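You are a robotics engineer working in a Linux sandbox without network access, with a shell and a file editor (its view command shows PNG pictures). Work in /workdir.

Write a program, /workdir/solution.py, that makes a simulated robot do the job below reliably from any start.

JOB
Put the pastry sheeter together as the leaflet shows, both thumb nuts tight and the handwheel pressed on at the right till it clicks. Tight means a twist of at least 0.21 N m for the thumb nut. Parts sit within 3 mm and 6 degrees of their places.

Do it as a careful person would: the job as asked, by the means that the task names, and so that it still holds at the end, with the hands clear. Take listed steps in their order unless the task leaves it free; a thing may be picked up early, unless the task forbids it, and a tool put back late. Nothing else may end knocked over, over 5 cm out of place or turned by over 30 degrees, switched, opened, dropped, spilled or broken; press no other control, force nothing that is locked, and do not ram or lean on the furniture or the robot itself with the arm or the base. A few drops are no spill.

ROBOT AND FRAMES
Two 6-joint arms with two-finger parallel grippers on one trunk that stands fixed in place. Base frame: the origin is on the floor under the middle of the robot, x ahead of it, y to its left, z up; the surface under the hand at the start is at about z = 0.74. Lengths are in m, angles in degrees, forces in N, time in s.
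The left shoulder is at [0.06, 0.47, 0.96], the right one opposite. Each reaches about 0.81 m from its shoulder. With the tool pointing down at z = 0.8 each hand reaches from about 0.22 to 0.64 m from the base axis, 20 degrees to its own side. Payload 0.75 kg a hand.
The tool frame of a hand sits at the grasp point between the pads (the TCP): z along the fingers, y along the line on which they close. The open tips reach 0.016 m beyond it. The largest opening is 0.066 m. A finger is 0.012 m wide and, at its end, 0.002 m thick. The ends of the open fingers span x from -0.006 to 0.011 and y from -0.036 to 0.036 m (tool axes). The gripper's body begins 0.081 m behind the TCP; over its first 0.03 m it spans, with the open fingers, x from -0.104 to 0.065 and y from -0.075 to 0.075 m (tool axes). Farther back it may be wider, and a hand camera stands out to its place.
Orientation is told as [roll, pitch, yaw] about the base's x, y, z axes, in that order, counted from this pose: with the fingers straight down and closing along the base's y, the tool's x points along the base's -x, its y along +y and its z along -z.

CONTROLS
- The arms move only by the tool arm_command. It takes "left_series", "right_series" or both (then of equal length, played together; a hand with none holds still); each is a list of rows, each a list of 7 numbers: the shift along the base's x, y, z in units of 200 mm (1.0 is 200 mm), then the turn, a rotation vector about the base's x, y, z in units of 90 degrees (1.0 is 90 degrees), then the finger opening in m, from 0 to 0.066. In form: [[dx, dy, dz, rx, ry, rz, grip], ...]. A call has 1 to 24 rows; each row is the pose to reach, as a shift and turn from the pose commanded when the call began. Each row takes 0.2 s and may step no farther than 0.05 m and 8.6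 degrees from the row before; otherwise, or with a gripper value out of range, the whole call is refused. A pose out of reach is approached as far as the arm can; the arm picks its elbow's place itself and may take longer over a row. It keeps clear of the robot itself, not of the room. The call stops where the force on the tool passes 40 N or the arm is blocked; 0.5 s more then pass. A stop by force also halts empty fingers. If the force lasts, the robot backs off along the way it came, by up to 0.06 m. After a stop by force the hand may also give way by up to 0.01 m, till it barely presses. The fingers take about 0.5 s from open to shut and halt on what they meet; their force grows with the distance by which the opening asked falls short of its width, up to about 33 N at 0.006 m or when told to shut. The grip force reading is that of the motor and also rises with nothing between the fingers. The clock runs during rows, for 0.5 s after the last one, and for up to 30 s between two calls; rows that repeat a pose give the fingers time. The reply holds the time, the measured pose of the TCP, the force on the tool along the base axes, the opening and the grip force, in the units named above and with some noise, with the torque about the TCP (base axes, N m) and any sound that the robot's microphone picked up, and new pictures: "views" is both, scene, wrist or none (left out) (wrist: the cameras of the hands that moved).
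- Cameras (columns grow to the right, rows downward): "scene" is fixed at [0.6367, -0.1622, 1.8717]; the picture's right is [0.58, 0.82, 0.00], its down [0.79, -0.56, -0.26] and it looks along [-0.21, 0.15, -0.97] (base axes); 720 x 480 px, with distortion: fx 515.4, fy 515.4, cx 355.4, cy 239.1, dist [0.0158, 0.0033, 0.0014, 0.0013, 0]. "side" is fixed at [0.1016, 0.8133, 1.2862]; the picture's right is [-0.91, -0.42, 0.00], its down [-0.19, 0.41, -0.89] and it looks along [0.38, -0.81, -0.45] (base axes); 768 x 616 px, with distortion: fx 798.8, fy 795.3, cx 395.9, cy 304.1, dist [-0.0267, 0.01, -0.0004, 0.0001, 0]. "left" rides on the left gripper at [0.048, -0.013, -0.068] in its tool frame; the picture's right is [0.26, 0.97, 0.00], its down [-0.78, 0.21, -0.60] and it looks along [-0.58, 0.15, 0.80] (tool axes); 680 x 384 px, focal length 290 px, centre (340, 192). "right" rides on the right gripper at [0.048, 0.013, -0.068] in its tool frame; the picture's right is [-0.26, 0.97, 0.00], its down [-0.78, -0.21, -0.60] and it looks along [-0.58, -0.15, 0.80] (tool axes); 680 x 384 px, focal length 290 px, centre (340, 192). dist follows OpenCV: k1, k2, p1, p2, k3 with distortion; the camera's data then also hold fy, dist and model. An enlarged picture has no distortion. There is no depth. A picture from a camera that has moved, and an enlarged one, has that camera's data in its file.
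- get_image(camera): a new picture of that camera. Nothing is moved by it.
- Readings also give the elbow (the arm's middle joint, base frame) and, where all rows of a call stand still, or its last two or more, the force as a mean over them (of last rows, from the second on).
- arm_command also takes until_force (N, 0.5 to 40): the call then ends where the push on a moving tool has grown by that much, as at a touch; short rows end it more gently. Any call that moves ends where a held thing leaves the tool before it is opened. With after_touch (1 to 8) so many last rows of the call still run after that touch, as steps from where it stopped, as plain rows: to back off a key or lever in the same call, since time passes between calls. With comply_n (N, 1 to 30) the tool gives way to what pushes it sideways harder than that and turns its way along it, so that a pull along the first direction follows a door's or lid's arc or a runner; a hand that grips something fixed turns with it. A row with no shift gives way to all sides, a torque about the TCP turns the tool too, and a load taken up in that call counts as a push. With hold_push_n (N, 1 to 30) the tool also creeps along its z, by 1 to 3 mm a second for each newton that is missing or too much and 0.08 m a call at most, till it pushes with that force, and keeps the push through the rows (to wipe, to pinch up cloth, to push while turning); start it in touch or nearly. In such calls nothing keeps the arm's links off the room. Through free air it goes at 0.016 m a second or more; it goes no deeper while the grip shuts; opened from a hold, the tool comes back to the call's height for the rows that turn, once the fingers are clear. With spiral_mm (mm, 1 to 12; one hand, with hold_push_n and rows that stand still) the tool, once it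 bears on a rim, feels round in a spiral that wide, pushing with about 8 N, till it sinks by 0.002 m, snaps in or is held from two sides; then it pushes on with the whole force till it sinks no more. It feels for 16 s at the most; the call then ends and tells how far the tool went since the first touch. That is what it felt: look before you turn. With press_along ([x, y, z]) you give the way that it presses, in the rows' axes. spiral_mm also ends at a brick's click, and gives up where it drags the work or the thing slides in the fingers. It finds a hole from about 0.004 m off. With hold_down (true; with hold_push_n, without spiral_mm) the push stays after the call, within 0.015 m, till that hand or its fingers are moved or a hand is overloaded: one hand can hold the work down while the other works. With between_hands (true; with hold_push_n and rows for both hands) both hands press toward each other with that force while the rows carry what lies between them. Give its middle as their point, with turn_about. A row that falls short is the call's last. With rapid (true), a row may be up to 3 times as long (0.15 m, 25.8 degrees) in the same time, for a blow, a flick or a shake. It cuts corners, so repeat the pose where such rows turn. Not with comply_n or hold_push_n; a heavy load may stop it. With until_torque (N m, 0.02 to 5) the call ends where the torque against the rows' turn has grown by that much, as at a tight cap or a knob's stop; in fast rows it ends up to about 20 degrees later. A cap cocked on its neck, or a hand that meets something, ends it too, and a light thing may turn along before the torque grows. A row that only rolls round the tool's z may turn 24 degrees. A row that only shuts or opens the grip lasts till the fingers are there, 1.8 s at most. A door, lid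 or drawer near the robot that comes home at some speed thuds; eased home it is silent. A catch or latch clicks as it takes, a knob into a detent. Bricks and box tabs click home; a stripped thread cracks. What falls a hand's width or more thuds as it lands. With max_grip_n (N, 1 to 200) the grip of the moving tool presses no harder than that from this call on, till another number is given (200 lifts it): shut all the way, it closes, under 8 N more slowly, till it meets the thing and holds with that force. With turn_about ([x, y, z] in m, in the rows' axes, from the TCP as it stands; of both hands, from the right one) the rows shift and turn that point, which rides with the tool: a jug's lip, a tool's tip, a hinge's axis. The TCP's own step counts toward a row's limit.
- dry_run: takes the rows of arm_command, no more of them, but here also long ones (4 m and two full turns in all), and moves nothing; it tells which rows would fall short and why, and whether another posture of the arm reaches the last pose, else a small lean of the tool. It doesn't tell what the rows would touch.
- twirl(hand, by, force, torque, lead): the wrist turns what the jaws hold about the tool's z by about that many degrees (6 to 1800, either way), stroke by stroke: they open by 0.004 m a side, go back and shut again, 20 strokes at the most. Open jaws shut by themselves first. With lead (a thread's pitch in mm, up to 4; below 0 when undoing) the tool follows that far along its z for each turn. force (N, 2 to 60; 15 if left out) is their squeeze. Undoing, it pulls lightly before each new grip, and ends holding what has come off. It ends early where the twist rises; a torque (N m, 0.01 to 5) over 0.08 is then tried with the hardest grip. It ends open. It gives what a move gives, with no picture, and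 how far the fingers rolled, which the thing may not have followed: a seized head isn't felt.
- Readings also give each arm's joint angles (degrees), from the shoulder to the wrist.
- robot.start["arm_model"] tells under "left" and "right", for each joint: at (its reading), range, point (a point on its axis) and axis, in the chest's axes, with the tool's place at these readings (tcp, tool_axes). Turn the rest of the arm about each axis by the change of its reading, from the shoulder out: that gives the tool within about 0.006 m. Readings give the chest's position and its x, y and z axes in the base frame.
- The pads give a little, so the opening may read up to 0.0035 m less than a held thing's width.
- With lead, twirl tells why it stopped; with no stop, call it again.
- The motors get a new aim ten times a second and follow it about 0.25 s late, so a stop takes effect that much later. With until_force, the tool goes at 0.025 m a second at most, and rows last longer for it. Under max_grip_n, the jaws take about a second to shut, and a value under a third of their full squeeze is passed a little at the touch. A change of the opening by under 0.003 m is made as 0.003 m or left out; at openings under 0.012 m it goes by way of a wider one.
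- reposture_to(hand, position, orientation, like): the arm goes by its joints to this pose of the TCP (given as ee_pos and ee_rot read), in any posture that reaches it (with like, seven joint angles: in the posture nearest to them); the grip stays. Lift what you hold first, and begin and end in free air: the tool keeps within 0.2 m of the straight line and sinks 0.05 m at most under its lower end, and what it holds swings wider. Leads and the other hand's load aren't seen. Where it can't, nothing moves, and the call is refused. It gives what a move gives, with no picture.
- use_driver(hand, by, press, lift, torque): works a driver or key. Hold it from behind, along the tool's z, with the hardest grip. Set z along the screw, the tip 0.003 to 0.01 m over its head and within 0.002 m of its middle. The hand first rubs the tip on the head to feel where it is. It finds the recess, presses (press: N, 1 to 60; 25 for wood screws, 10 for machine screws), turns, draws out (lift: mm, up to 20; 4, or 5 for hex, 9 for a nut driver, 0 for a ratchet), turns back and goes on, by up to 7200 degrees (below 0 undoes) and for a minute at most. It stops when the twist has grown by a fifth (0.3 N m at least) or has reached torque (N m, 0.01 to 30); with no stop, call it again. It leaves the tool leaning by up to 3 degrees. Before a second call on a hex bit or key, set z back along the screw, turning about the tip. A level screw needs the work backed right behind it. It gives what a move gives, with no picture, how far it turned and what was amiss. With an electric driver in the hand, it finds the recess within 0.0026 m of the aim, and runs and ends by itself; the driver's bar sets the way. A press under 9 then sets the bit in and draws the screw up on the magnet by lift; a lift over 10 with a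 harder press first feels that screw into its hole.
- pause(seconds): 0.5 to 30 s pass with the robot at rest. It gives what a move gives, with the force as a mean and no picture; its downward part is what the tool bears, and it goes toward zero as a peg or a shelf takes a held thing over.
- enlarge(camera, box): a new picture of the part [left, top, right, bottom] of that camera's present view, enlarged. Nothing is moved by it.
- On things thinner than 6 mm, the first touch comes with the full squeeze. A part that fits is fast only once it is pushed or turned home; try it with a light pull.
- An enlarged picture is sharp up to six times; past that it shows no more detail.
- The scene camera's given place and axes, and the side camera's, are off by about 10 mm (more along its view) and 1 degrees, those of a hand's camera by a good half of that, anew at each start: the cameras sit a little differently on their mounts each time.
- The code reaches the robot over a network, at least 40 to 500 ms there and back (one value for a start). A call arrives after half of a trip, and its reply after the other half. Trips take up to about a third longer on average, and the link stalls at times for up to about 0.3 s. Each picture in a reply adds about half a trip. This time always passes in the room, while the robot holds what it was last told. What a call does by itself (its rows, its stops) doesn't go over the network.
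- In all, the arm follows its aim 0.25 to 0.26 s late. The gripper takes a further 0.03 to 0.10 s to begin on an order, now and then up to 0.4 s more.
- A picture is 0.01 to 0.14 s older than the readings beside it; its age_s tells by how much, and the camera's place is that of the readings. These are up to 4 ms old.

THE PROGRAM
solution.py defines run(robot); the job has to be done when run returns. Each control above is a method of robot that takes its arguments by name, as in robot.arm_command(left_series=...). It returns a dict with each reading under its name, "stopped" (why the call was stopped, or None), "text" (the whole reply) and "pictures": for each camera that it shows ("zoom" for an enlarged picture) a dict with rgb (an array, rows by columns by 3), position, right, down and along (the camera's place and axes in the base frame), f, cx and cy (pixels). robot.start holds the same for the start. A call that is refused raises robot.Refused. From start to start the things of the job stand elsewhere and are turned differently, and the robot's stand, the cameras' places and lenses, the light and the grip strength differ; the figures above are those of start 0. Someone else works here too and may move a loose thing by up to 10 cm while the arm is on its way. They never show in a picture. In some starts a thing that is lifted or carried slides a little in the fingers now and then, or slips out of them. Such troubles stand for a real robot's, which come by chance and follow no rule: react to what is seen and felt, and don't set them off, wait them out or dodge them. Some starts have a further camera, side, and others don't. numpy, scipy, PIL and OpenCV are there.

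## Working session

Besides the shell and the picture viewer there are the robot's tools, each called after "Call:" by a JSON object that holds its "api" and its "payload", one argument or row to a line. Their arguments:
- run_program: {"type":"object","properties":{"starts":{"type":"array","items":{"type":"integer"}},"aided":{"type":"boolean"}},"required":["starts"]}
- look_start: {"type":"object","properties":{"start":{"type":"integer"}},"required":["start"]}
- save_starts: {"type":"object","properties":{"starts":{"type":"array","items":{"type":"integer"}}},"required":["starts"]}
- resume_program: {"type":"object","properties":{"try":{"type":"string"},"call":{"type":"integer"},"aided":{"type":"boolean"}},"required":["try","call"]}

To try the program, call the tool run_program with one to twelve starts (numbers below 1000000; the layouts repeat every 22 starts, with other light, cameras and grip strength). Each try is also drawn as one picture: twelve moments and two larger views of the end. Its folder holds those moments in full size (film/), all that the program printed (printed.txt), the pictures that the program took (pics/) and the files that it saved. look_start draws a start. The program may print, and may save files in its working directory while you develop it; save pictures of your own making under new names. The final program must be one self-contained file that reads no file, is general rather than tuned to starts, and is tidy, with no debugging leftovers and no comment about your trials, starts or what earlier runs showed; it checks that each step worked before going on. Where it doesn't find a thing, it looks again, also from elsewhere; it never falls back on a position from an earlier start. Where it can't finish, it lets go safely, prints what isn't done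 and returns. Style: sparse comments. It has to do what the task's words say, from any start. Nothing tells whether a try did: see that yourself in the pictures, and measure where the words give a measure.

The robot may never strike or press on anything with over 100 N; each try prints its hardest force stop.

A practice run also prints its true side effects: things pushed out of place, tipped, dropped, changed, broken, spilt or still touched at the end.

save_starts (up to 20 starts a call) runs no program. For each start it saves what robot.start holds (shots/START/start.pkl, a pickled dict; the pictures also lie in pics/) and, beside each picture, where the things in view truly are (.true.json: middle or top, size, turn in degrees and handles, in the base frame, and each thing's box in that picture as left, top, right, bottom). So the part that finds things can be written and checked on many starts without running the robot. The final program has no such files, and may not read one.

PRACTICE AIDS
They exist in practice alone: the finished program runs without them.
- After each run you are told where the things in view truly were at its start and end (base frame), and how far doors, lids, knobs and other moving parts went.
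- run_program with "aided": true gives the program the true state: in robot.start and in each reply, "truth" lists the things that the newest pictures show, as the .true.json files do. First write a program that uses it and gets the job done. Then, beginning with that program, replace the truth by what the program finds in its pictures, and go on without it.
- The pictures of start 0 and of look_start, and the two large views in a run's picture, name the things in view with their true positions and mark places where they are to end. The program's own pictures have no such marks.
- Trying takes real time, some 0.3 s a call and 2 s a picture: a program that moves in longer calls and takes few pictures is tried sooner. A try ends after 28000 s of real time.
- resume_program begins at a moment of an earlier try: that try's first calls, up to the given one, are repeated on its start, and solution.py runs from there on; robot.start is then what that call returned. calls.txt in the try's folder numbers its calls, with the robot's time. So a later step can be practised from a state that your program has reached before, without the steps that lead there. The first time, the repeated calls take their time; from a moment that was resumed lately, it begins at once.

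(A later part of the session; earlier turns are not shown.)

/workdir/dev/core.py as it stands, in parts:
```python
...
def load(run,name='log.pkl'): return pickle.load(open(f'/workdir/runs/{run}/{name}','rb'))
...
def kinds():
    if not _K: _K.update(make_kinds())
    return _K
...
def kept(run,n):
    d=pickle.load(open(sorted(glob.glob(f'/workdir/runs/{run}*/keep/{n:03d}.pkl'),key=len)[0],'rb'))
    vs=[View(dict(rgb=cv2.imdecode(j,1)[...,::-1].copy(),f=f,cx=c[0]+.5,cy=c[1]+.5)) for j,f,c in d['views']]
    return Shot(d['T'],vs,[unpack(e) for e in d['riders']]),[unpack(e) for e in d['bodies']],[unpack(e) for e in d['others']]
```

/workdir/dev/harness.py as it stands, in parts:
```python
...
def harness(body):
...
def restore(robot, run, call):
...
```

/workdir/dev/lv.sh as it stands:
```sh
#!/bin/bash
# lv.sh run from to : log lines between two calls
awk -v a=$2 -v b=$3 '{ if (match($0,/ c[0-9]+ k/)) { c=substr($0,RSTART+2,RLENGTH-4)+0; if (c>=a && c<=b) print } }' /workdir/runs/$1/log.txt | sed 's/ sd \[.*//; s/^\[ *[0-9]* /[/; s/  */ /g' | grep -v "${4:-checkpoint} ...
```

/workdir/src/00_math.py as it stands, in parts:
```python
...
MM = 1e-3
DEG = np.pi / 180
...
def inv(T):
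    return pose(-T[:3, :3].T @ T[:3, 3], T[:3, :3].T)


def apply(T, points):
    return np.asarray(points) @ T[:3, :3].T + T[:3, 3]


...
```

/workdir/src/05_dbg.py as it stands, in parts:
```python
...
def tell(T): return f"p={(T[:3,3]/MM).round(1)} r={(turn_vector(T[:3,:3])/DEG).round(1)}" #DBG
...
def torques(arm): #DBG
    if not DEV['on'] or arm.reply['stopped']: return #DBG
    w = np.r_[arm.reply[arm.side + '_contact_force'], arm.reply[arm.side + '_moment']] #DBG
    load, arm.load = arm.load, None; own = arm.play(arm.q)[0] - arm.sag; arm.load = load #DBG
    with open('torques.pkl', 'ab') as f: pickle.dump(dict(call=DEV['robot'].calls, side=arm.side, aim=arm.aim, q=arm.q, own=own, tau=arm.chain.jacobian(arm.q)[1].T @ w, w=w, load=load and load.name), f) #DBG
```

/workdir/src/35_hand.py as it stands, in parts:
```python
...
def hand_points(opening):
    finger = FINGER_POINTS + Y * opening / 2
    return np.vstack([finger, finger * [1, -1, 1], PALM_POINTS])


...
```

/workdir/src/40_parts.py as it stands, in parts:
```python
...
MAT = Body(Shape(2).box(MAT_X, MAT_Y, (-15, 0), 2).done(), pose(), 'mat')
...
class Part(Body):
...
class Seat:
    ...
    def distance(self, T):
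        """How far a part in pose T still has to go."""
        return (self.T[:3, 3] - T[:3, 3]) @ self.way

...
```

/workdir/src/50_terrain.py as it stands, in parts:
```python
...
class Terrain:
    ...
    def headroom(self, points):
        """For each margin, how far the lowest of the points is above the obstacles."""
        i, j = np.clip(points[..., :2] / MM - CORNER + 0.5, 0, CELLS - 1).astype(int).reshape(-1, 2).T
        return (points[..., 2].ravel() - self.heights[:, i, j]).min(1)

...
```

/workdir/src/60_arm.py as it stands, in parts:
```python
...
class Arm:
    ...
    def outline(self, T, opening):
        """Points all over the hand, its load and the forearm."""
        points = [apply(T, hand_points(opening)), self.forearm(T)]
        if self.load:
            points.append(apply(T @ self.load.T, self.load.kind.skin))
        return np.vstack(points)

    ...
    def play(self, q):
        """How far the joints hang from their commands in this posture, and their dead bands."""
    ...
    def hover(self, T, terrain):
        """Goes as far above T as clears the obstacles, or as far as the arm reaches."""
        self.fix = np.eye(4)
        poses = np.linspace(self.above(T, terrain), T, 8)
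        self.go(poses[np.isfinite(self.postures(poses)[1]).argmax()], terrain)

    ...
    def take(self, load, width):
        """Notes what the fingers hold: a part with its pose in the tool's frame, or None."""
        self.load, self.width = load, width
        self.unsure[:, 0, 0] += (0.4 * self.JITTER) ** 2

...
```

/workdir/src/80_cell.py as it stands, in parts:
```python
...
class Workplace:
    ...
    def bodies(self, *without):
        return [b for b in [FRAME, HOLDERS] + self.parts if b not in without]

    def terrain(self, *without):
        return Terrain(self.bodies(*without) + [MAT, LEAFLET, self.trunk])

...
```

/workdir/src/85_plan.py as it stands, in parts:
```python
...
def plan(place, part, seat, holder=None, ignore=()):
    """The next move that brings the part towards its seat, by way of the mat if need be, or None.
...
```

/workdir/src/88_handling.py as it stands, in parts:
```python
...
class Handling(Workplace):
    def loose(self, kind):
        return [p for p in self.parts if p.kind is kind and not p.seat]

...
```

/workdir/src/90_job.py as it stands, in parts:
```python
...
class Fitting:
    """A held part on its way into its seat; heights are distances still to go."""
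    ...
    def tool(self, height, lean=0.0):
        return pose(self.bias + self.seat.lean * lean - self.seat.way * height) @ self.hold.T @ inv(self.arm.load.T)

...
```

```bash
cd /workdir && sed -n '/^class Matches/,$p' src/20_vision.py
```

```text
class Matches:
    """Model points of one view and body with the image edges found beside them."""

    def __init__(self, shot, view, body, P, t, reach):
        self.shot, self.view, self.body = shot, view, body
        self.local = apply(inv(body.T), P)
        back = inv(shot.T)
        C = apply(back, P)
        self.uv = view.project(C)
        tangent = unit(view.project(apply(back, P + 1e-4 * t)) - self.uv)
        self.normal = tangent[:, ::-1] * [1, -1]
        self.pixel = C[:, 2] / view.f
        self.reach = np.maximum(max(reach, 3 * body.shape.rough) / self.pixel, 2.5)
        self.found, self.weight = view.edges_near(self.uv, self.normal, self.reach)

    def residuals(self):
        """World points, offsets to the found edges, and pixels per metre of point motion."""
        P = apply(self.body.T, self.local)
        C = apply(inv(self.shot.T), P)
        shift = ((self.view.project(C) - self.uv) * self.normal).sum(1)
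        g = np.column_stack([self.normal, -(self.normal * C[:, :2]).sum(1) / C[:, 2]])
        return P, self.found - shift[:, None], g @ self.shot.T[:3, :3].T * (self.view.f / C[:, 2:])

    def support(self):
        _, r, _ = self.residuals()
        spread = np.hypot(0.9, self.body.shape.rough / self.pixel)[:, None]
        return (np.minimum(self.weight * 1.7, 1) * np.exp(-0.5 * (r / spread) ** 2)).max(1)


def match(shots, bodies, others, reach, gap=6.0):
    found = []
    for shot in shots:
        for view in shot.views:
            for body in bodies:
                P, t = shot.visible(view, body, others, gap)
                if len(P):
                    found.append(Matches(shot, view, body, P, t, reach))
    return found


class Fit:
    """Quality of a pose: the share of edge points confirmed, their number and the pose's information."""

    def __init__(self, T, matches, information):
        support = np.concatenate([m.support() for m in matches] + [np.zeros(0)])
        self.T, self.count, self.information = T, len(support), information
        self.score, self.evidence = support.sum() / (len(support) + 10), (support - 0.4).sum()


def fit(free, shots, bodies, others, reach, prior, centre=None, gap=6.0):
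    """Moves free, a shot or a body, until the bodies' edges lie on those in the pictures.

    reach is how far off they may be at first; prior ties the pose to centre."""
    centre = free.T.copy() if centre is None else centre
    sign = -1 if isinstance(free, Shot) else 1
    reaches = [reach]
    while reaches[-1] > 0.7 * MM:
        reaches.append(max(reaches[-1] / 2.2, 0.6 * MM))
    matches, H = [], prior
    for reach in reaches:
        matches = match(shots, bodies, others, reach, gap if reach < 2 * MM else 1.6 * gap)
        for tight in (0.55, 0.45, 0.35, 0.3, 0.25):
            H, b = prior.copy(), prior @ offset(centre, free.T)
            for m in matches:
                P, r, g = m.residuals()
                spread = np.maximum(m.reach * tight, 0.8)[:, None]
                w = m.weight * np.exp(-0.5 * (r / spread) ** 2)
                w /= w.sum(1, keepdims=True) + 0.12
                w /= 2 + (0.25 * MM / m.pixel[:, None]) ** 2 + 0.3 * spread ** 2
                J = sign * np.hstack([g, np.cross(P - free.T[:3, 3], g)])
                H += J.T @ (J * w.sum(1)[:, None])
                b += J.T @ (w * r).sum(1)
            free.T = moved(free.T, 1.2 * np.linalg.solve(H, b))
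    return Fit(free.T.copy(), matches, H)


def scatter(information, count):
    """Pose steps spread over what the information allows, the first of them zero."""
    steps = np.random.default_rng(1).normal(size=(count, 6))
    steps[0] = 0
    return steps @ np.linalg.cholesky(np.linalg.inv(information)).T


def search(free, shots, bodies, others, prior, grain, count=2500, finals=4, gap=6.0):
    """Like fit, but first tries many poses that prior allows; grain is their finest detail."""
    centre, steps = free.T.copy(), scatter(prior, count)
    sign = -1 if isinstance(free, Shot) else 1
    seen = []
    for shot in shots:
        for view in shot.views:
            parts = [shot.visible(view, body, others, 1.3 * gap) for body in bodies]
            P, t = (np.vstack([p[i] for p in parts]) for i in (0, 1))
            if len(P) > 8:
                some = np.linspace(0, len(P) - 1, min(len(P), 220)).astype(int)
                seen.append((view, inv(shot.T), P[some], t[some], len(P)))

    def rate(steps, grain):
        R = Rotation.from_rotvec(sign * steps[:, 3:]).as_matrix()
        total = np.zeros(len(steps))
        for view, back, P, t, weight in seen:
            M = back[:3, :3] @ R
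            C = (P - centre[:3, 3]) @ M.transpose(0, 2, 1) \
                + apply(back, centre[:3, 3] + sign * steps[:, :3])[:, None]
            uv = view.project(C)
            k = int(np.clip(np.round(np.log2(grain * view.f / max(np.median(C[0, :, 2]), 0.02) / 2)), 0, 3))
            total += weight * view.agreement(uv, view.project(C[0] + 1e-4 * t @ M[0].T) - uv[0], k)
        return total / max(sum(s[-1] for s in seen), 1) - 0.002 * ((steps @ prior) * steps).sum(1)

    seeds = steps[np.argsort(-rate(steps, 2 * grain))[:3 * finals + 2]]
    for shrink in (0.35, 0.15):
        near = seeds[:, None] + steps[None, :count // 12] * shrink
        rates = rate(near.reshape(-1, 6), grain).reshape(len(seeds), -1)
        seeds = near[np.arange(len(seeds)), rates.argmax(1)]
    fits = []
    for step in [steps[0], *seeds[np.argsort(-rates.max(1))[:finals]]]:
        free.T = moved(centre, step)
        fits.append(fit(free, shots, bodies, others, 1.5 * grain, prior, centre, gap))
    best = max(fits, key=lambda f: f.score if sign < 0 else f.evidence - offset(f.T, centre) @ prior @ offset(f.T, centre))
    free.T = best.T.copy()
    detail = max(view.f / max(norm(shot.T[:3, 3] - free.T[:3, 3]), 0.02) for shot in shots for view in shot.views)
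    return fit_teeth(free, shots, others, prior, centre) if sign > 0 and free.shape.fine and detail > 4000 else best


def fit_teeth(part, shots, others, prior, centre):
    """Refines the pose of a round part by its teeth, however they are turned about its z."""
    def refit(body):
        tied = pose(centre[:3, 3], swing(body.T[:3, 2], centre[:3, 2]) @ body.T[:3, :3])
        return fit(body, shots, [body], [b for b in others if b is not part], 1 * MM, prior, tied, 4)

    spin = np.r_[0, 0, 0, part.T[:3, 2] * DEG]
    prior = np.linalg.inv(np.linalg.inv(prior) + 25 * np.outer(spin, spin))
    body = max((Body(part.shape.fine, moved(part.T, 3 * k * spin)) for k in range(5)), key=lambda b: refit(b).evidence)
    refit(body)
    best = refit(body)
    part.T = best.T = pose(best.T[:3, 3], swing(centre[:3, 2], best.T[:3, 2]) @ centre[:3, :3])
    return best


def camera_pose(picture):
    axes = np.column_stack([picture[k] for k in ('right', 'down', 'along')])
    u, _, vt = np.linalg.svd(axes)
    return pose(picture['position'], u @ vt)
```

```bash
cd /workdir && grep 'left the tool\|slipped out\|shifted in\|no longer' runs/0{19,2?,3?}_*/log.txt | grep TROUBLE | sed 's/log.txt//; s/runs.//; s/; the comm.*//' | cut -c1-150; echo; grep -h 'feel' runs/031_*/log.txt | grep -v 'slip 1 ' | wc -l; grep 'feel' runs/031_*/log.txt | python3 -c "
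import sys,re
for l in sys.stdin:
    v=[float(x) for x in re.findall(r'\[([-\d\. ]+)\] sd',l)[0].split()]
    if max(map(abs,v[:3]))>2.2 or max(map(abs,v[3:]))>3.5: print(re.sub(r' +',' ',l.split(' sd')[0][9:]))
"
```

```text
019_start0/:[1058 c369 k107] TROUBLE the top block is no longer where it was
019_start0/:[1086 c379 k110] TROUBLE the top block is no longer where it was
019_start0/:[1119 c389 k113] TROUBLE the top block is no longer where it was
019_start0/:[1153 c399 k116] TROUBLE the top block is no longer where it was
019_start0/:[1185 c409 k119] TROUBLE the top block is no longer where it was
019_start0/:[1221 c419 k122] TROUBLE the top block is no longer where it was
019_start0/:[1255 c429 k125] TROUBLE the top block is no longer where it was
019_start0/:[1290 c439 k128] TROUBLE the top block is no longer where it was
019_start0/:[1318 c452 k130] TROUBLE the right arm was stopped: stopped in row 6 (right hand): the held thing left the tool
019_start0/:[1670 c497 k140] TROUBLE the dough table is no longer where it was
019_start13/:[ 674 c273 k83] TROUBLE the top block is no longer where it was
019_start13/:[ 687 c280 k86] TROUBLE the top block is no longer where it was
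019_start7/:[1258 c384 k99] TROUBLE the top block is no longer where it was
022_start0/:[ 206 c79 k32] TROUBLE the right arm was stopped: stopped in row 7 (right hand): the held thing left the tool
028_start26/:[ 210 c76 k34] TROUBLE the flour pan has shifted in the fingers
028_start28/:[1189 c480 k157] TROUBLE the thumb nut has shifted in the fingers
028_start33/:[ 398 c177 k63] TROUBLE the steel roller has shifted in the fingers
028_start38/:[ 880 c362 k118] TROUBLE the right arm was stopped: stopped in row 11 (right hand): the held thing left the tool
028_start38/:[ 925 c383 k124] TROUBLE the dough table has shifted in the fingers
028_start38/:[ 936 c389 k126] TROUBLE the dough table has shifted in the fingers
028_start43/:[ 249 c105 k44] TROUBLE the flour pan has shifted in the fingers
028_start43/:[ 433 c178 k64] TROUBLE the right arm was stopped: stopped in row 8 (right hand): the held thing left the tool
030_start42/:[ 579 c260 k80] TROUBLE the steel roller is no longer where it was
030_start42/:[1432 c602 k200] TROUBLE the finger guard has shifted in the fingers
030_start52/:[1035 c465 k154] TROUBLE the dough table is no longer where it was
030_start52/:[1250 c575 k192] TROUBLE the right arm was stopped: stopped in row 12 (right hand): the held thing left the tool
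030_start52/:[2157 c763 k225] TROUBLE the right arm was stopped: stopped in row 17 (right hand): the held thing left the tool
031_start40/:[1148 c377 k117] TROUBLE the dough table has shifted in the fingers
031_start45/:[ 678 c182 k62] TROUBLE the left arm was stopped: stopped in row 8 (left hand): the held thing left the tool
031_start45/:[1012 c310 k97] TROUBLE the gap block is no longer where it was
031_start45/:[2603 c684 k187] TROUBLE the right arm was stopped: stopped in row 7 (right hand): the held thing left the tool
031_start47/:[ 501 c143 k54] TROUBLE the left arm was stopped: stopped in row 20 (left hand): the held thing left the tool
031_start47/:[1316 c455 k138] TROUBLE the right arm was stopped: stopped in row 17 (right hand): the held thing left the tool
031_start47/:[1560 c559 k150] TROUBLE the dough table is no longer where it was
031_start53/:[1120 c398 k122] TROUBLE the right arm was stopped: stopped in row 7 (right hand): the held thing left the tool
031_start59/:[3012 c795 k208] TROUBLE the right arm was stopped: stopped in row 8 (right hand): the held thing left the tool
031_start61/:[3259 c747 k211] TROUBLE the handwheel has shifted in the fingers
031_start65/:[ 264 c74 k33] TROUBLE the flour pan is no longer where it was
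031_start65/:[2837 c744 k201] TROUBLE the right arm was stopped: stopped in row 5 (right hand): the held thing left the tool

28
start40/log.txt:[1148 c377 k115] feel 0.69 n 536 slip 8 [ 3.28 -0.9 -10.13 -0.06 -3.45 0.76]
start40/log.txt:[1241 c403 k123] feel 0.76 n 533 slip 8 [ 1.76 0.16 -5.21 0.39 -2.92 0.46]
start40/log.txt:[1258 c409 k125] feel 0.69 n 431 slip 1 [-2.4 -0.41 4.95 -0.3 -1.59 0.33]
start45/log.txt:[ 422 c104 k42] feel 0.80 n 215 slip 1 [-2.58 0.03 1.55 -0.08 0.23 -0.21]
start45/log.txt:[ 639 c176 k60] feel 0.87 n 953 slip 1 [ 0.07 0.03 2.42 -0.07 -3.05 0.05]
start45/log.txt:[1606 c529 k157] feel 0.83 n 198 slip 1 [-2.46 0.5 3.24 0.22 2.27 -0.11]
start45/log.txt:[3471 c821 k211] feel 0.83 n 392 slip 4 [-28.52 0.13 -14.7 -0.23 -27.37 0.19]
start50/log.txt:[1374 c453 k139] feel 0.60 n 847 slip 8 [-0.87 0.68 2.46 -1. -4.09 0.08]
start50/log.txt:[1539 c507 k160] feel 0.69 n 548 slip 1 [-0.84 0.18 3.7 -0.03 -0.11 -0.11]
start53/log.txt:[ 567 c186 k62] feel 0.89 n 620 slip 1 [-1.54 -0. 0.85 0.18 -4.19 0.22]
start53/log.txt:[1491 c546 k169] feel 0.76 n 265 slip 1 [-1.86 0.1 2.83 0.06 0.95 -0.29]
start53/log.txt:[1579 c576 k180] feel 0.77 n 268 slip 1 [ 4.29 -0.24 3.91 0.28 0.98 -0.19]
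start53/log.txt:[1607 c586 k183] feel 0.65 n 645 slip 8 [ 5.14 -0.19 3.43 -0.12 1.3 -0.02]
start53/log.txt:[1710 c618 k193] feel 0.88 n 949 slip 1 [ 2.59 0.11 2.26 -0.28 0.37 0.33]
start61/log.txt:[ 836 c262 k84] feel 0.88 n 665 slip 1 [-2.76 -0.04 -0.21 -0.12 -2.08 0.34]
start61/log.txt:[1219 c399 k124] feel 0.88 n 318 slip 1 [ 2.36 -0.05 -0.56 0.37 4.33 0.06]
start61/log.txt:[3104 c706 k197] feel 0.83 n 638 slip 1 [ 8.99 -0.98 1.83 0.4 8.1 -0.26]
start61/log.txt:[3131 c710 k198] feel 0.84 n 675 slip 1 [ 4.34 -0.95 -0.71 1.34 7.52 -0.54]
start61/log.txt:[3245 c743 k208] feel 0.87 n 638 slip 1 [ 4.65 -1.55 1.54 1.45 4.79 -0.19]
start61/log.txt:[3259 c747 k210] feel 0.87 n 618 slip 1 [ 4.08 -0.68 1.15 1.08 9.46 0.31]
```

```bash
cd /workdir && cat src/50_terrain.py && cat >> dev/core.py <<'EOF'
def loadall(p):
    out=[]
    with open(p,'rb') as f:
        while True:
            try: out.append(pickle.load(f))
            except EOFError: return out
exec(open('/workdir/dev/harness.py').read())
class NoRobot: Refused=KeyError
def job_at(run,call): return restore(NoRobot(),run,call)
EOF
cat > dev/t_drop.py <<'EOF'
from core import *
job=job_at('031_start47',443); arm=job.arms[1]
t=[t for t in loadall('/workdir/runs/031_start47/torques.pkl') if t['call']<=454][-1]; arm.q,arm.aim=t['q'],t['aim']; arm.fix=np.eye(4); arm.opening=0.0024
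sh,b,o=kept('031_start47',138); part=job.loose(job.kinds['dough table'])[0]; job.parts.remove(part)
arm.take(Part(part.kind,inv(sh.T@inv(arm.model.mount))@b[0].T),0.0025)
move=plan(job,arm.load,job.seats[10],arm); f=Fitting(arm,move.end); ter=job.terrain()
def send(aims,grips):
    for k,a in enumerate(aims):
        T=arm.model.tool(a+arm.play(a)[0]); print(k+1,tell(T@arm.load.T),ter.headroom(arm.outline(T,0.003))/MM)
arm.send=send; arm._learn=lambda *a:0; arm.adrift=False
arm.hover(f.tool(0.026),ter)
t=[t for t in loadall('/workdir/runs/031_start47/torques.pkl') if t['call']>455][0]; print(t['call'],tell(arm.model.tool(t['q'])@arm.load.T))
EOF
cd dev && python3 t_drop.py; ls ../runs/031_start47/pics | sed -n '140,175p' | tr '\n' ' '
```

```text
# ---------------------------------------------------------------- free space

MARGINS = np.array([1, 2.5, 5, 10]) * MM
CORNER, CELLS = np.array([-330, -760]), np.array([760, 1520])


def relief(body):
    """The body's heights on a millimetre grid, grown by each margin, and the grid's first cell."""
    key = body.T.tobytes()
    if body.relief is None or body.relief[0] != key:
        def cells(points, border):
            xy = apply(body.T, points)[:, :2] / MM - CORNER
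            return [np.clip(v, 0, CELLS).astype(int) for v in (xy.min(0) - border, xy.max(0) + border + 1)]

        low, high = cells(body.shape.vertices, 12)
        height = np.full(np.maximum(high - low, 1), -1, np.float32)
        for planes, corners in zip(body.shape.planes, body.shape.corners):
            a, b = cells(corners, 1)
            n = planes[:, :3] @ body.T[:3, :3].T
            rise = np.where(np.abs(n[:, 2]) < 1e-5, 1e-5, n[:, 2])
            xy = (np.mgrid[a[0]:b[0], a[1]:b[1]].transpose(1, 2, 0) + CORNER) * MM
            z = -(xy @ n[:, :2].T + planes[:, 3] - n @ body.T[:3, 3]) / rise
            top, bottom = z[..., rise > 0].min(-1), z[..., rise < 0].max(-1)
            patch = height[a[0] - low[0]:b[0] - low[0], a[1] - low[1]:b[1] - low[1]]
            np.maximum(patch, np.where(top >= bottom, top, -1), out=patch)
        grown = []
        for margin in MARGINS:
            r = np.arange(-int(margin / MM), int(margin / MM) + 1)
            disc = (np.hypot(*np.meshgrid(r, r)) <= margin / MM).astype(np.uint8)
            grown.append(cv2.dilate(height, disc) + np.float32(margin))
        body.relief = key, low, np.array(grown)[:, :high[0] - low[0], :high[1] - low[1]]
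    return body.relief[1:]


class Terrain:
    """What stands on the bench, as seen from straight above."""

    def __init__(self, bodies):
        self.heights = np.empty((len(MARGINS), *CELLS), np.float32)
        self.heights[:] = (BENCH + MARGINS)[:, None, None]
        for body in bodies:
            (i, j), grown = relief(body)
            patch = self.heights[:, i:i + grown.shape[1], j:j + grown.shape[2]]
            np.maximum(patch, grown, out=patch)

    def headroom(self, points):
        """For each margin, how far the lowest of the points is above the obstacles."""
        i, j = np.clip(points[..., :2] / MM - CORNER + 0.5, 0, CELLS - 1).astype(int).reshape(-1, 2).T
        return (points[..., 2].ravel() - self.heights[:, i, j]).min(1)

    def clearance(self, points):
        """The number of margins by which the points are clear."""
        return int((self.headroom(points) >= 0).sum())


1 p=[ 128.  -331.7   54.6] r=[ -0.2  -1.9 -41.4] [  8.15   4.1   -6.06 -23.83]
2 p=[ 138.4 -330.5   96.6] r=[  1.9  -6.1 -41.3] [32.95 28.9  18.74  0.97]
3 p=[ 145.4 -329.7  139.5] r=[  4.  -10.3 -41.3] [66.31 62.26 52.1  34.33]
4 p=[ 143.9 -329.9  128. ] r=[  3.4  -9.2 -41.3] [55.86 51.8  41.64 23.88]
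5 p=[ 143.9 -329.9  128. ] r=[  3.4  -9.2 -41.3] [55.86 51.8  41.64 23.88]
6 p=[ 146.4 -327.9  139.4] r=[  4.1 -10.2 -41.3] [63.74 59.69 49.53 31.77]
7 p=[ 138.7 -288.2  148. ] r=[  4.5  -9.9 -37.1] [99.26 95.2  85.04 67.28]
8 p=[ 127.8 -249.3  156.6] r=[  5.   -9.6 -33. ] [143.64 139.58 129.42 111.66]
9 p=[ 113.9 -211.5  165.3] r=[  5.4  -9.3 -28.9] [153.02 151.52 149.02 144.02]
10 p=[  97.  -174.9  174.2] r=[  5.8  -8.9 -24.8] [161.85 160.35 157.85 152.85]
11 p=[  77.2 -139.8  183.1] r=[  6.2  -8.6 -20.7] [106.46 104.96 100.9   88.73]
12 p=[  54.7 -106.5  192.1] r=[  6.6  -8.2 -16.5] [62.58 52.37 49.65 24.5 ]
13 p=[ 29.7 -75.1 201.2] r=[  6.9  -7.9 -12.4] [52.4  50.71 47.64 41.75]
14 p=[  2.2 -46.  210.4] r=[ 7.3 -7.5 -8.3] [52.04 50.54 47.51 41.9 ]
15 p=[-27.4 -19.2 219.6] r=[ 7.7 -7.1 -4.2] [80.25 78.75 76.25 69.37]
16 p=[-58.9   5.1 228.9] r=[ 8.  -6.7 -0. ] [138.8  137.02 116.16  91.82]
17 p=[-58.    3.1 214.7] r=[ 6.8 -5.9 -0.1] [126.34 124.84  86.62  79.21]
18 p=[-58.    3.1 214.7] r=[ 6.8 -5.9 -0.1] [126.34 124.84  86.62  79.21]
19 p=[-58.    3.3 205.7] r=[ 6.1 -5.2 -0.1] [118.51 116.76  78.65  71.29]
20 p=[-59.5   2.3 163. ] r=[ 2.6 -2.2 -0. ] [81.21 79.71 77.02 31.09]
21 p=[-63.2  -1.2 120.6] r=[-1.   0.8  0. ] [ 41.27  39.72  37.16 -10.88]
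22 p=[-63.2  -1.2 120.6] r=[-1.   0.8  0. ] [ 41.27  39.72  37.16 -10.88]
23 p=[-63.2  -1.2 120.6] r=[-1.   0.8  0. ] [ 41.27  39.72  37.16 -10.88]
456 p=[-54.    3.3 215. ] r=[ 7.1 -6.3 -0.3]
171_left.png 172_zoom.json 172_zoom.png 178_scene.json 178_scene.png 179_zoom.json 179_zoom.png 180_zoom.json 180_zoom.png 184_right.json 184_right.png 185_zoom.json 185_zoom.png 191_right.json 191_right.png 192_zoom.json 192_zoom.png 194_right.json 194_right.png 195_zoom.json 195_zoom.png 203_right.json 203_right.png 204_zoom.json 204_zoom.png 207_right.json 207_right.png 208_zoom.json 208_zoom.png 213_left.json 213_left.png 214_zoom.json 214_zoom.png 219_left.json 219_left.png 220_zoom.json 
```

```bash
cd /workdir && for r in runs/030_* runs/031_*; do n=$(grep -n '== left lower' $r/log.txt | head -1 | cut -d: -f1); echo "${r:9} $(head -${n:-95} $r/log.txt | grep 'plan flour\|down \|inspect' | sed 's/^\[[^]]*\]//; s/ sd.*//; s/flour pan//; s/via.*tilt//; s/  */ /g' | awk '/plan/{p=$0} /down/{d=$0} /inspect/{if(!o){o=1; print p d $0}}')"; done; for s in 53 50; do n=$(grep -n '== handwheel' runs/031_start$s/log.txt | head -1 | cut -d: -f1); tail -n +$n runs/031_start$s/log.txt | grep 'down\|inspect\|press \| ! ' | sed 's/^\[ *[0-9]* /[/; s/  */ /g; s/torque.*off/off/; s/ sd.*//' | cut -c1-150; done
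```

```text
start42  plan : right g204 w45 cost 0.7 [7] open 58 rel 0  down 0 [-0.3 0.14 0.83 -0.01 0.05 0.11] inspect 0.93 n 363 [-0.5 -0.15 1.27 0.47 -0.17 0.06]
start52  plan : right g204 w3 cost 5.3 [33] open 16 rel 2  down 5 [ 2.41 -0.26 0.1 0.27 -0.49 -0.14] inspect 0.75 n 362 [ 2.72 0.71 3.68 0.44 -7.27 0.27]
start36  plan : right g204 w45 cost 0.6 [7] open 58 rel 0  down 5 [ 0.05 -0.21 0.77 0.34 -0.58 0.17] inspect 0.92 n 370 [-0.48 0.6 1.23 0.52 -0.35 0.17]
start40  plan : right g204 w3 cost 6.1 [32] open 16 rel 1  down 0 [-0.65 -0.28 1.37 0.15 0.07 -0. ] inspect 0.92 n 288 [ 0.11 -0.12 0.41 -0.35 -0.19 -0.26]
start45  plan : left g204 w3 cost 4.9 [33] open 16 rel 2  down 0 [-0.15 1.21 2.81 0.08 -0.29 0.28] inspect 0.89 n 324 [-0.1 1.4 0.51 0.81 -0.65 0.67]
start46  plan : right g204 w3 cost 7.7 [30] open 16 rel 2  down 0 [-0.72 -0.53 2.32 -0.06 -0.22 0.23] inspect 0.89 n 283 [-0.33 -2.72 0.22 -0.03 -0.05 0.23]
start47  plan : right g204 w45 cost 1.2 [7] open 58 rel 0  down 5 [-0.9 0.69 0.45 0.3 -0.39 0.02] inspect 0.91 n 360 [-0.77 0.49 1.03 0.81 -0.48 0.24]
start50  plan : right g204 w3 cost 2.4 [16] open 16 rel 0  down 0 [-0.99 1.14 1.23 0.17 -0.31 0.1 ] inspect 0.87 n 296 [-0.6 -0.34 0.58 0.38 -0.21 0.32]
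start53  plan : right g204 w3 cost 6.0 [33] open 16 rel 1  down 0 [-0.68 -1.68 1.9 0.05 -0.39 -0.33] inspect 0.93 n 318 [-0.12 -0.37 0.48 -0.3 -0.17 -0.18]
start59  plan : right g204 w45 cost 2.2 [7] open 58 rel 1  down 0 [-0.57 -0.86 2.72 -0.16 -0.21 0.02] inspect 0.91 n 357 [-0.52 -1.29 1.19 0.3 -0.13 0.11]
start61  plan : right g204 w45 cost 2.9 [31] open 58 rel 1  down 0 [-0.65 0.18 1.18 0.01 -0.33 -0.07] inspect 0.91 n 294 [-0.82 -0.64 0.82 -0.29 -0.42 -0.16]
start65  plan : right g204 w45 cost 2.8 [14] open 58 rel 1  down 0 [-0.25 -0.06 2.22 0.16 -0.2 -0. ] inspect 0.92 n 348 [-0.23 -0.5 1.06 0.34 0.09 0.2 ]
[c795 k213] down 0 [ 1.69 -4.35 -0.14 -0.16 -0.49 -0.32]
[c800 k214] inspect handwheel 0.84 n 626 [ 0.96 -5.15 -1.39 4.22 -0. -0.75]
[c807 k216] press [0. 3. 0.] off [ 0.49 0.3 -4.38 -0.24 0.12 -0.09]
[c808 k216] press [0. 6. 0.] off [-0.21 1.76 -3.41 0.1 0. 0.01]
[c809 k216] press [0. 9. 0.] off [-1.57 0.3 -4.29 -0.04 0.5 0.2 ]
[c810 k216] press [ 0. 12. 0.] off [-1.19 -0.03 -3.7 0.02 0.1 0.16]
[c811 k216] press [ 0. 15. 0.] off [-2.25 0.29 -3.89 0.05 0.5 0.35]
[c812 k216] ! arm_command None ['heard: snap']
[c812 k216] press [ 0. 18. 0.] off [-3.18 1.17 -3.89 0.05 0.5 0.55]
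[c815 k217] inspect handwheel 0.88 n 735 [-0.03 -0.74 -0.28 0.07 -0. 0.38]
[c819 k219] inspect handwheel 0.77 n 1724 [ 0.88 0.8 -0.45 0.78 -0. -0.74]
[c706 k189] down 0 [ 0.24 -4.95 -0.59 -0.02 0.01 -0.19]
[c711 k190] inspect handwheel 0.86 n 680 [-0.28 -4.42 -0.96 5.66 0. -1.73]
[c717 k192] press [0. 3. 0.] off [ 1.94 0.49 1.12 0.35 -0.16 -0.15]
[c718 k192] press [0. 6. 0.] off [ 1.75 0.23 1.12 0.36 -0.26 -0.05]
[c719 k192] press [0. 9. 0.] off [ 1.76 0.09 1.12 0.34 -0.06 -0.15]
[c720 k192] press [ 0. 12. 0.] off [ 1.78 0.2 1.02 0.34 -0.06 -0.15]
[c721 k192] press [ 0. 15. 0.] off [ 2.01 0.37 0.92 0.36 -0.36 -0.15]
[c722 k192] press [ 0. 18. 0.] off [ 2.04 0.3 1.03 0.36 -0.35 -0.15]
[c723 k192] ! arm_command None ['heard: snap']
[c723 k192] press [ 0. 21. 0.] off [ 1.8 0.72 1.33 0.45 -0.24 -0.22]
[c726 k193] inspect handwheel 0.88 n 604 [ 0.15 -0.31 -0.26 0.07 0. 0.49]
[c730 k195] inspect handwheel 0.83 n 1617 [ 0.48 0.88 -0.37 -0.08 0. -0.07]
```

```bash
cd /workdir && dev/lv.sh 031_start61 100 215 'checkpoint\|above\|sight' 160 | cut -c1-160 | head -64
```

```text
[c104 k45] recheck lower bearing 0.74 0.74 n 343 p=[-214.3 454.8 -5.9] r=[-84.2 37.9 -37.5] by [-2.77 2.2 -1.1 ]
[c104 k45] identify 0.73 rank 1.69 vs 1.68 p=[-214.2 454.8 -5.6] r=[-84.4 37.6 -37.5]
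[c107 k46] at grasp [ 0.06 0.08 0.23 -0.14 -0.04 -0.06]
[c108 k46] shut 33.5 of 33.9 force 32.7 [ 0.01 -0.23 -0.17 -0.09 0.01 0.17]
[c111 k46] feel 0.81 n 660 slip 1 [ 0.26 0.27 0.15 -0.1 -0.05 0.23]
[c111 k47] plan left lower bearing: left g240 w34 cost 10.3 via 1 [0.8, 0.6, 1.8] tilt [45] open 47 rel 0 p=[-105. 150. 0.] r=[ 0. 0. 90.]
[c115 k47] feel 0.82 n 654 slip 1 [-0.06 0.03 0.12 0.03 0.03 0.03]
[c118 k48] set down [ 1.2 0.55 -1.03 -0.05 -0.29 -0.14]
[c121 k48] == left lower bearing
[c121 k48] plan left lower bearing: left g30 w21 cost 3.5 via 0 [1.6, 1.8] tilt [45, 45] open 34 rel 2 
[c124 k48] recheck lower bearing 0.81 0.81 n 653 p=[-44.8 155.5 -0.7] r=[ 0.3 0.3 22.3] by [-0.29 1.11 -0.57]
[c124 k48] identify 0.82 rank 2.16 vs 2.15 p=[-44.8 155.5 -0.7] r=[ 0.3 0.3 22.3]
[c130 k49] at grasp [ 0.49 -3.01 2.72 -0.5 -0.5 -0.04]
[c130 k49] shut 33.5 of 20.7 force 0.1 [ 0.49 -3.01 2.72 -0.5 -0.5 -0.04]
[c132 k49] TROUBLE the fingers missed the lower bearing
[c132 k49] == left lower bearing
[c132 k49] plan left lower bearing: left g30 w21 cost 7.5 via 0 [5.6, 1.8] tilt [45, 45] open 34 rel 2 
[c136 k49] recheck lower bearing 0.79 0.79 n 662 p=[-44.7 155.5 -0.9] r=[ 0.4 0.4 22.3] by [ 0.13 -0.03 -0.18]
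[c136 k49] identify 0.78 rank 2.07 vs 2.08 p=[-44.8 155.5 -0.8] r=[ 0.5 0.4 22.3]
[c142 k50] at grasp [ 0.92 -2.17 3.98 -0.45 -0.55 -0.13]
[c142 k50] shut 33.5 of 20.7 force 0.1 [ 0.92 -2.17 3.98 -0.45 -0.55 -0.13]
[c144 k50] TROUBLE the fingers missed the lower bearing
[c144 k50] == left lower bearing
[c144 k50] plan left lower bearing: left g30 w21 cost 2.5 via 0 [0.6, 1.8] tilt [45, 45] open 34 rel 2 
[c149 k50] recheck lower bearing 0.78 0.78 n 631 p=[-104.5 148.5 -0.8] r=[ 0.1 -0. 90. ] by [-0.88 -2.01 -0.81]
[c149 k50] identify 0.78 rank 2.05 vs 2.06 p=[-104.5 148.5 -0.8] r=[ 0.1 -0.1 90.1]
[c151 k51] at grasp [-1.5 -1.09 0.8 -0.04 -0.03 -0.19]
[c152 k51] shut 20.1 of 20.7 force 32.6 [-0.89 -1.2 0.09 0.16 -0.02 -0.29]
[c155 k51] feel 0.83 n 817 slip 1 [-0.16 0.11 0.09 0.54 -0.25 0.58]
[c155 k52] plan left lower bearing: left g240 w21 cost 1.8 via 0 [1.8] tilt [45] open 34 rel 2 
[c159 k53] feel 0.77 n 530 slip 1 [ 0.07 -0.01 0.08 -0.02 0.13 0.11]
[c161 k54] peck [ 0.42 0.21 87.09 -0.06 -0.15 0.04]
[c162 k54] down 0 [ 0.06 0.32 2.85 0.15 -0.18 -0.22]
[c167 k55] inspect left lower bearing 0.85 n 186 [-0.11 0.37 -0.47 0.09 0.37 -0.3 ]
[c171 k57] inspect left lower bearing 0.80 n 745 [-0.36 0.25 -0.43 -0.31 0.09 0.05]
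[c171 k58] == right lower bearing
[c171 k58] plan right lower bearing: left g214 w34 cost 10.3 via 1 [0.0, 0.2, 0.7, 1.6] tilt [15, 15] open 47 rel 0 p=[-130. 10. 0.] r=[ 0. 0. -30.]
[c175 k58] recheck lower bearing 0.87 0.87 n 275 p=[-45.6 154.9 -1.8] r=[-0.1 0.5 22. ] by [-0.87 -0.48 -0.89]
[c175 k58] identify 0.87 rank 2.03 vs 2.03 p=[-45.5 154.9 -1.5] r=[-0.1 0.4 22. ]
[c178 k59] at grasp [ 0.81 1.52 0.04 -0.26 -0.01 0.37]
[c179 k59] shut 33.5 of 33.9 force 33.1 [-1.55 2.11 -3.65 0.08 0.68 0.44]
[c182 k59] feel 0.91 n 794 slip 1 [ 0.51 0.11 -0.41 0.62 0.03 -0.86]
[c182 k60] plan right lower bearing: left g240 w34 cost 9.6 via 1 [0.3, 0.7, 1.6] tilt [15] open 47 rel 0 p=[-130. 10. 0.] r=[ 0. 0. -30.]
[c185 k60] feel 0.87 n 804 slip 1 [-0.04 -0. 0. 0.03 -0.08 -0.02]
[c188 k61] set down [-0.37 0.14 -1.14 -0.18 0.01 -0.25]
[c191 k61] == right lower bearing
[c191 k61] plan right lower bearing: right g69 w21 cost 2.3 via 0 [0.7, 1.6] tilt [30, 30] open 34 rel 2 
[c198 k61] recheck lower bearing 0.76 0.76 n 514 p=[-132.1 12. -0.6] r=[ -0. 0.2 -30.4] by [-1.57 1.91 -0.58]
[c198 k61] identify 0.76 rank 1.95 vs 1.94 p=[-132. 12. -0.6] r=[ 0.2 0.1 149.6]
[c202 k62] at grasp [ 0.24 1.46 0.48 0.26 -0.3 -0.06]
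[c203 k62] shut 20.1 of 20.7 force 33.4 [-0.33 -0.02 0.17 -0.02 0.08 0.1 ]
[c206 k62] feel 0.88 n 801 slip 1 [-0.18 -0.98 -0.04 -0.13 0.34 -0.57]
[c206 k63] plan right lower bearing: right g240 w21 cost 1.6 via 0 [1.6] tilt [30] open 34 rel 2 
[c210 k64] feel 0.79 n 540 slip 1 [-0.03 0.05 0.07 0.06 -0.07 0.08]
[c212 k65] peck [ 0.21 -0.17 86.81 -0.03 0.24 0.17]
[c213 k65] down 0 [ 0.19 -0.16 1.32 0.05 0.34 0.22]
```

```bash
cd /workdir && cat src/35_hand.py; dev/lv.sh 031_start65 136 190 'checkpoint\|above' 160 | cut -c1-140 | head -44; cat > dev/t_near.py <<'EOF'
from core import *
run,ck,call=sys.argv[1],int(sys.argv[2]),int(sys.argv[3])
job=job_at(run,ck)
t=[t for t in loadall(f'/workdir/runs/{run}/torques.pkl') if t['call']<=call][-1]; arm=job.arms[t['side']=='right']
T=arm.model.tool(t['q']); H=hand_points(float(sys.argv[4])*MM); print(tell(T), t['w'], (t['q']-t['aim'])/DEG)
for b in job.bodies()+[MAT]:
    d=b.distance(apply(T,H))
    if d.min()<0.02: print(b.name,tell(b.T),round(d.min()/MM,1),H[d.argmin()]/MM, apply(T,H[d.argmin()])/MM)
EOF
cd dev; python3 t_near.py 031_start61 121 130
```

```text
# ---------------------------------------------------------------- the gripper's shape

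WIDE = 0.066
TIP = np.array([3, 0, 15]) * MM
FINGER = [(16, -2.2, 8.2, 0, 1.5), (-34, -21.5, 21, 5.3, 24.3), (-47, -26.5, 27, 6.6, 27.8),
          (-58, -28, 27.5, 7.8, 27.8), (-74, -19.5, 19.5, 8, 27.8)]


def skin(solids, spacing):
    """Points spread over the surfaces of convex solids."""
    points = []
    for corners in solids:
        for a, b, c in corners[ConvexHull(corners).simplices]:
            n = int(max(norm(b - a), norm(c - a), norm(c - b)) / spacing * 1.5) + 1
            i, j = np.nonzero(np.add.outer(np.arange(n + 1), np.arange(n + 1)) <= n)
            points.append(a + np.outer(i / n, b - a) + np.outer(j / n, c - a))
    points = np.vstack(list(solids) + points)
    return points[np.sort(np.unique(np.round(points / spacing), axis=0, return_index=True)[1])]


def finger_corners(sections):
    return np.array([(x, y, z) for z, x0, x1, y0, y1 in sections for x in (x0, x1) for y in (y0, y1)]) * MM


def slab(outline, half):
    return np.array([(x, y, z) for x, z in outline for y in (-half, half)]) * MM


def solids(corners):
    s = Shape()
    for points in corners:
        s.solid(points / MM)
    return s.done()


PALM = solids([slab([(-21, -74), (21, -74), (29, -92), (20, -103), (-21, -103)], 76),
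               slab([(-104, -95), (-120, -123), (-79, -141), (-66, -114)], 22),
               slab([(-42, -87), (-70, -114), (-70, -135), (15, -135), (15, -87)], 18),
               slab([(20, -85), (48, -71), (61, -83), (52, -93), (20, -93)], 25),
               slab([(-40, -135), (40, -135), (40, -215), (-40, -215)], 32)])
FOREARM = solids([slab([(-35, -25), (35, -25), (35, 320), (-35, 320)], 35)])
FINGER_POINTS = np.vstack([skin([finger_corners(FINGER[:2])], 2.8 * MM),
                           skin([finger_corners(FINGER[1:])], 6 * MM)])
PALM_POINTS = skin(PALM.corners, 9 * MM)


def hand_points(opening):
    finger = FINGER_POINTS + Y * opening / 2
    return np.vstack([finger, finger * [1, -1, 1], PALM_POINTS])


HAND_CORNERS = hand_points(0.02)[ConvexHull(hand_points(0.02)).vertices]
OPEN_HAND = np.vstack([hand_points(WIDE)[ConvexHull(hand_points(WIDE)).vertices], hand_points(WIDE)[::37]])


@functools.cache
def finger_shape(opening):
    corners = finger_corners(FINGER) + Y * opening / 2
    return solids([corners, corners * [1, -1, 1]])


[c136 k54] == left lower bearing
[c136 k54] plan left lower bearing: right g30 w21 cost 4.0 via 0 [1.6, 2.3] tilt [45, 45] open 34 rel 2 
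[c138 k54] adrift [ 0.6 -0.02 -0.32 -0.15 0.48 0.38]
[c143 k54] recheck lower bearing 0.84 0.84 n 620 p=[-143.2 167.2 0.4] r=[-0.3 -0.1 30. ] by [1.74 2.17 0.43]
[c143 k54] identify 0.82 rank 2.11 vs 2.20 p=[-143.3 167.3 0.5] r=[-0. -0. 30.2]
[c146 k55] at grasp [-0.41 -0.15 -1.02 -0.11 -0.13 0.05]
[c147 k55] shut 20.1 of 20.7 force 33.1 [-0.18 1.63 -0.19 0.4 -0.13 0.17]
[c150 k55] feel 0.82 n 762 slip 1 [-0.63 0.04 0.2 -0.72 -0.12 -0.04]
[c150 k56] plan left lower bearing: right g240 w21 cost 2.4 via 0 [2.4] tilt [45] open 34 rel 2 
[c153 k56] sight right wrong 0.6 score 0.80 n 453 [-1.21 -0.24 -0.64 -0.05 -0.03 -0.13]
[c153 k57] feel 0.75 n 480 slip 1 [-0.05 -0.03 0.16 -0.02 0.03 -0. ]
[c155 k58] peck [-0.37 -0.55 87.39 0.03 -0.04 0.16]
[c156 k58] down 0 [-0.24 -0.34 0.71 -0.26 0.14 0.22]
[c161 k58] sight right wrong 0.5 score 0.84 n 1218 [-1.49 -0.29 -0.35 -0.05 -0.07 -0.07]
[c161 k59] inspect left lower bearing 0.77 n 285 [-0.44 -0.39 -0.28 0.05 0.28 -0.09]
[c161 k60] == right lower bearing
[c161 k60] plan right lower bearing: right g69 w21 cost 2.7 via 0 [1.1, 1.6] tilt [30, 30] open 34 rel 2 
[c164 k60] recheck lower bearing 0.83 0.83 n 572 p=[-184.4 118.3 -0.7] r=[-0.4 0.2 36.3] by [ 0.59 0.59 -0.64]
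[c164 k60] identify 0.83 rank 2.15 vs 2.16 p=[-184.4 118.3 -0.7] r=[-0.4 0.2 36.3]
[c166 k61] at grasp [-1.55 -0.21 0.18 0.06 0.03 0.13]
[c167 k61] shut 20.1 of 20.7 force 33.2 [-1.1 1.54 0.22 0.14 0.07 0.18]
[c170 k61] feel 0.83 n 762 slip 1 [-1.13 0.04 -0.08 -0.5 -0.1 -0.18]
[c170 k62] plan right lower bearing: right g240 w21 cost 1.6 via 0 [1.6] tilt [30] open 34 rel 2 
[c173 k62] sight right wrong 0.6 score 0.82 n 356 [-0.25 -0.42 0.06 0.06 -0.02 0.06]
[c173 k63] feel 0.71 n 534 slip 8 [-0.06 -0.02 0.09 0.07 -0.03 -0.06]
[c176 k64] peck [-0.13 -0.08 86.15 -0.07 0.09 -0.22]
[c177 k64] down 0 [ 0.05 0.09 0.5 -0.02 -0.05 -0.35]
[c182 k64] sight right wrong 0.5 score 0.83 n 1019 [-0.56 -0.11 0.39 0. -0.03 -0.05]
[c182 k65] inspect right lower bearing 0.81 n 66 [-0.14 -0.56 -0.76 -0.23 -0.18 -1.59]
[c186 k66] sight right wrong 0.6 score 0.77 n 1311 [ 0.37 -0.55 0.35 -0.04 0.01 0.08]
[c186 k67] inspect right lower bearing 0.78 n 637 [-0.26 -0.25 -0.05 -0.4 -0.07 -0.48]
[c186 k68] == steel roller
[c190 k68] recheck steel roller 0.71 0.71 n 390 p=[ 9.2 290.2 22.3] r=[-0.1 -0. 0.1] by [ 0.12 0.46 -0.34]
[c190 k69] plan steel roller: left g3 w37 cost 14.7 via 1 [0.9, 0.5, 4.7, 1.2] tilt [33, 30] open 50 rel 0 p=[-140. 143. 19.] r=[0. 0. 0.]
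[c190 k69] plan top block aside: right g71 w21 cost 7.2 via 1 [0.1, 0.0, 0.0] tilt [15, 15] open 34 rel 0 p=[ 70. -405. 0.] r=[0. 0. 0.]Traceback (most recent call last):
  File "/workdir/dev/t_near.py", line 5, in <module>
    T=arm.model.tool(t['q']); H=hand_points(float(sys.argv[4])*MM); print(tell(T), t['w'], (t['q']-t['aim'])/DEG)
                                                  ~~~~~~~~^^^
IndexError: list index out of range
```

```bash
cd /workdir/dev; python3 t_near.py 031_start61 121 130 34; python3 t_near.py 031_start61 121 142 34; cd ..; grep -l 'sticks on' runs/031*/log.txt; dev/lv.sh 031_start40 128 192 'checkpoint\|above\|identify' 160 | cut -c1-120 | head -44
```

```text
p=[-48.1 150.8  24.5] r=[-26.2 132.8  10.5] [-8.8   5.    8.6  -0.75 -0.06 -0.49] [ 0.65 -0.11  0.25 -0.06 -0.15  0.8 ]
frame p=[0. 0. 0.] r=[0. 0. 0.] 2.0 [-13.22 -59.11 -74.  ] [-65.65  80.07  86.37]
bridge plate p=[-73.5 288.6   5. ] r=[ 0.1 -0.8 -0. ] 16.5 [-7.02 24.2   3.5 ] [-50.34 176.05  26.87]
lower bearing p=[-44.4 154.3  -0.1] r=[-0.2 -0.1 21.9] 4.7 [ 8.2 17.  16. ] [-49.35 168.58   7.3 ]
lower bearing p=[-103.6  150.5    0. ] r=[ 0.  0. 90.] 3.4 [ 19.35  32.84 -27.55] [-91.21 168.69  30.09]
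mat p=[0. 0. 0.] r=[0. 0. 0.] 7.3 [ 8.2 18.5 16. ] [-49.92 169.97   7.29]
p=[-47.5 151.6  25.6] r=[-26.1 132.9  10.7] [-3.7   0.8   8.6  -0.41 -0.09 -0.08] [ 0.45 -0.48  0.32 -0.29 -0.21  0.76]
frame p=[0. 0. 0.] r=[0. 0. 0.] 2.6 [-13.22 -59.11 -74.  ] [-65.09  80.76  87.33]
bridge plate p=[-73.5 288.6   5. ] r=[ 0.1 -0.8 -0. ] 16.4 [-4.25 24.54  2.76] [-52.16 176.22  26.57]
lower bearing p=[-44.4 154.3  -0.1] r=[-0.2 -0.1 21.9] 5.3 [ 8.2 17.  16. ] [-48.77 169.42   8.43]
lower bearing p=[-103.6  150.5    0. ] r=[ 0.  0. 90.] 4.6 [ 19.35  35.29 -27.55] [-91.53 171.8   31.26]
mat p=[0. 0. 0.] r=[0. 0. 0.] 8.4 [ 8.2 18.5 16. ] [-49.34 170.81   8.42]
runs/031_start50/log.txt
[c129 k48] feel 0.77 n 816 slip 1 [ 0.36 -0.06 -0.43 0.5 -0.21 0.07]
[c129 k49] plan left lower bearing: left g240 w21 cost 1.8 via 0 [1.8] tilt [44] open 34 rel 2 
[c133 k49] sight left wrong 0.6 score 0.77 n 191 [-1.47 0.08 0.72 -0.12 -0.1 0.15]
[c133 k50] feel 0.72 n 572 slip 1 [ 0.01 -0.01 0.07 -0.1 -0. 0.13]
[c135 k51] peck [-0.34 -0.17 88.01 0.16 -0.13 0.06]
[c136 k51] down 0 [-0.5 0.06 0.9 0.1 0.1 -0.57]
[c141 k51] sight left wrong 0.5 score 0.88 n 704 [-1.53 0.11 0.28 -0.01 -0.15 0.07]
[c141 k52] inspect left lower bearing 0.80 n 241 [-0.11 0.04 -0.6 -0.33 0.42 -0.09]
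[c141 k53] == right lower bearing
[c141 k53] plan right lower bearing: left g68 w21 cost 10.4 via 1 [0.6, 0.6, 0.4, 1.6] tilt [30, 30] open 34 rel 0 p=[-1
[c145 k53] recheck lower bearing 0.77 0.77 n 408 p=[-191.2 162.6 -2.5] r=[ 0.6 -0.4 -8.4] by [-1.49 0.56 -2.34]
[c147 k54] at grasp [ 0.33 -0.24 1.16 0.02 0.04 -0.21]
[c148 k54] shut 20.0 of 20.7 force 32.8 [-0.06 -0.3 0.47 -0.01 -0.06 -0.23]
[c151 k54] feel 0.81 n 744 slip 1 [ 0.65 0.42 -0.25 -0.04 0.16 0.07]
[c151 k55] plan right lower bearing: left g240 w21 cost 9.6 via 1 [0.6, 0.4, 1.6] tilt [30] open 34 rel 0 p=[-180. -125.
[c155 k55] feel 0.85 n 743 slip 1 [ 0.03 -0.25 -0.13 0.5 0. 0.12]
[c158 k56] set down [ 3.1 -1.19 -0.87 -0.69 -0.53 -0.15]
[c161 k56] == right lower bearing
[c161 k56] plan right lower bearing: right g69 w21 cost 2.1 via 0 [0.4, 1.7] tilt [30, 30] open 34 rel 2 
[c167 k56] recheck lower bearing 0.81 0.81 n 578 p=[-175.7 -127.1 -1.4] r=[ 0.1 0.4 -31. ] by [ 1.11 -0.74 -1.41]
[c170 k57] at grasp [ 0.52 0.75 0.47 0.18 0.03 -0.15]
[c171 k57] shut 20.3 of 20.7 force 32.6 [ 0.12 1.34 0.74 0.16 -0.18 0. ]
[c174 k57] feel 0.83 n 669 slip 1 [-0.25 -0.14 -0.04 0.18 -0.28 0.12]
[c174 k58] plan right lower bearing: right g240 w21 cost 1.7 via 0 [1.7] tilt [30] open 34 rel 2 
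[c177 k58] sight right wrong 0.6 score 0.88 n 400 [-0.77 -0.02 0.57 0.03 -0.04 -0.09]
[c177 k59] feel 0.75 n 468 slip 1 [-0.05 0.01 0.12 -0.03 0. -0.04]
[c179 k60] peck [ 1.71 -0.09 89.69 0.12 -0.27 -0.02]
[c180 k60] down 0 [ 0.53 0.15 4.24 -0.09 -0.02 0.07]
[c181 k60] down 5 [ 0.52 -0.06 -0.55 -0.03 0.09 -0.1 ]
[c186 k60] sight right wrong 0.6 score 0.84 n 1090 [-1.49 0.5 1.05 -0.08 -0.11 -0.1 ]
[c186 k61] inspect right lower bearing 0.85 n 302 [-0.51 0.31 -0.05 0.08 0.36 -0.03]
[c186 k62] == steel roller
[c186 k62] plan steel roller: left g87 w38 cost 18.5 via 0 [1.1, 13.6] tilt [33, 47] open 50 rel 1 
[c190 k62] recheck steel roller 0.82 0.82 n 289 p=[ 9.1 290.5 20.7] r=[-0.2 -0. -0.1] by [-0.45 0.93 -2.26]
[c192 k63] adrift [-0.04 -0.37 0.53 0.85 -0.17 -0.87]
```

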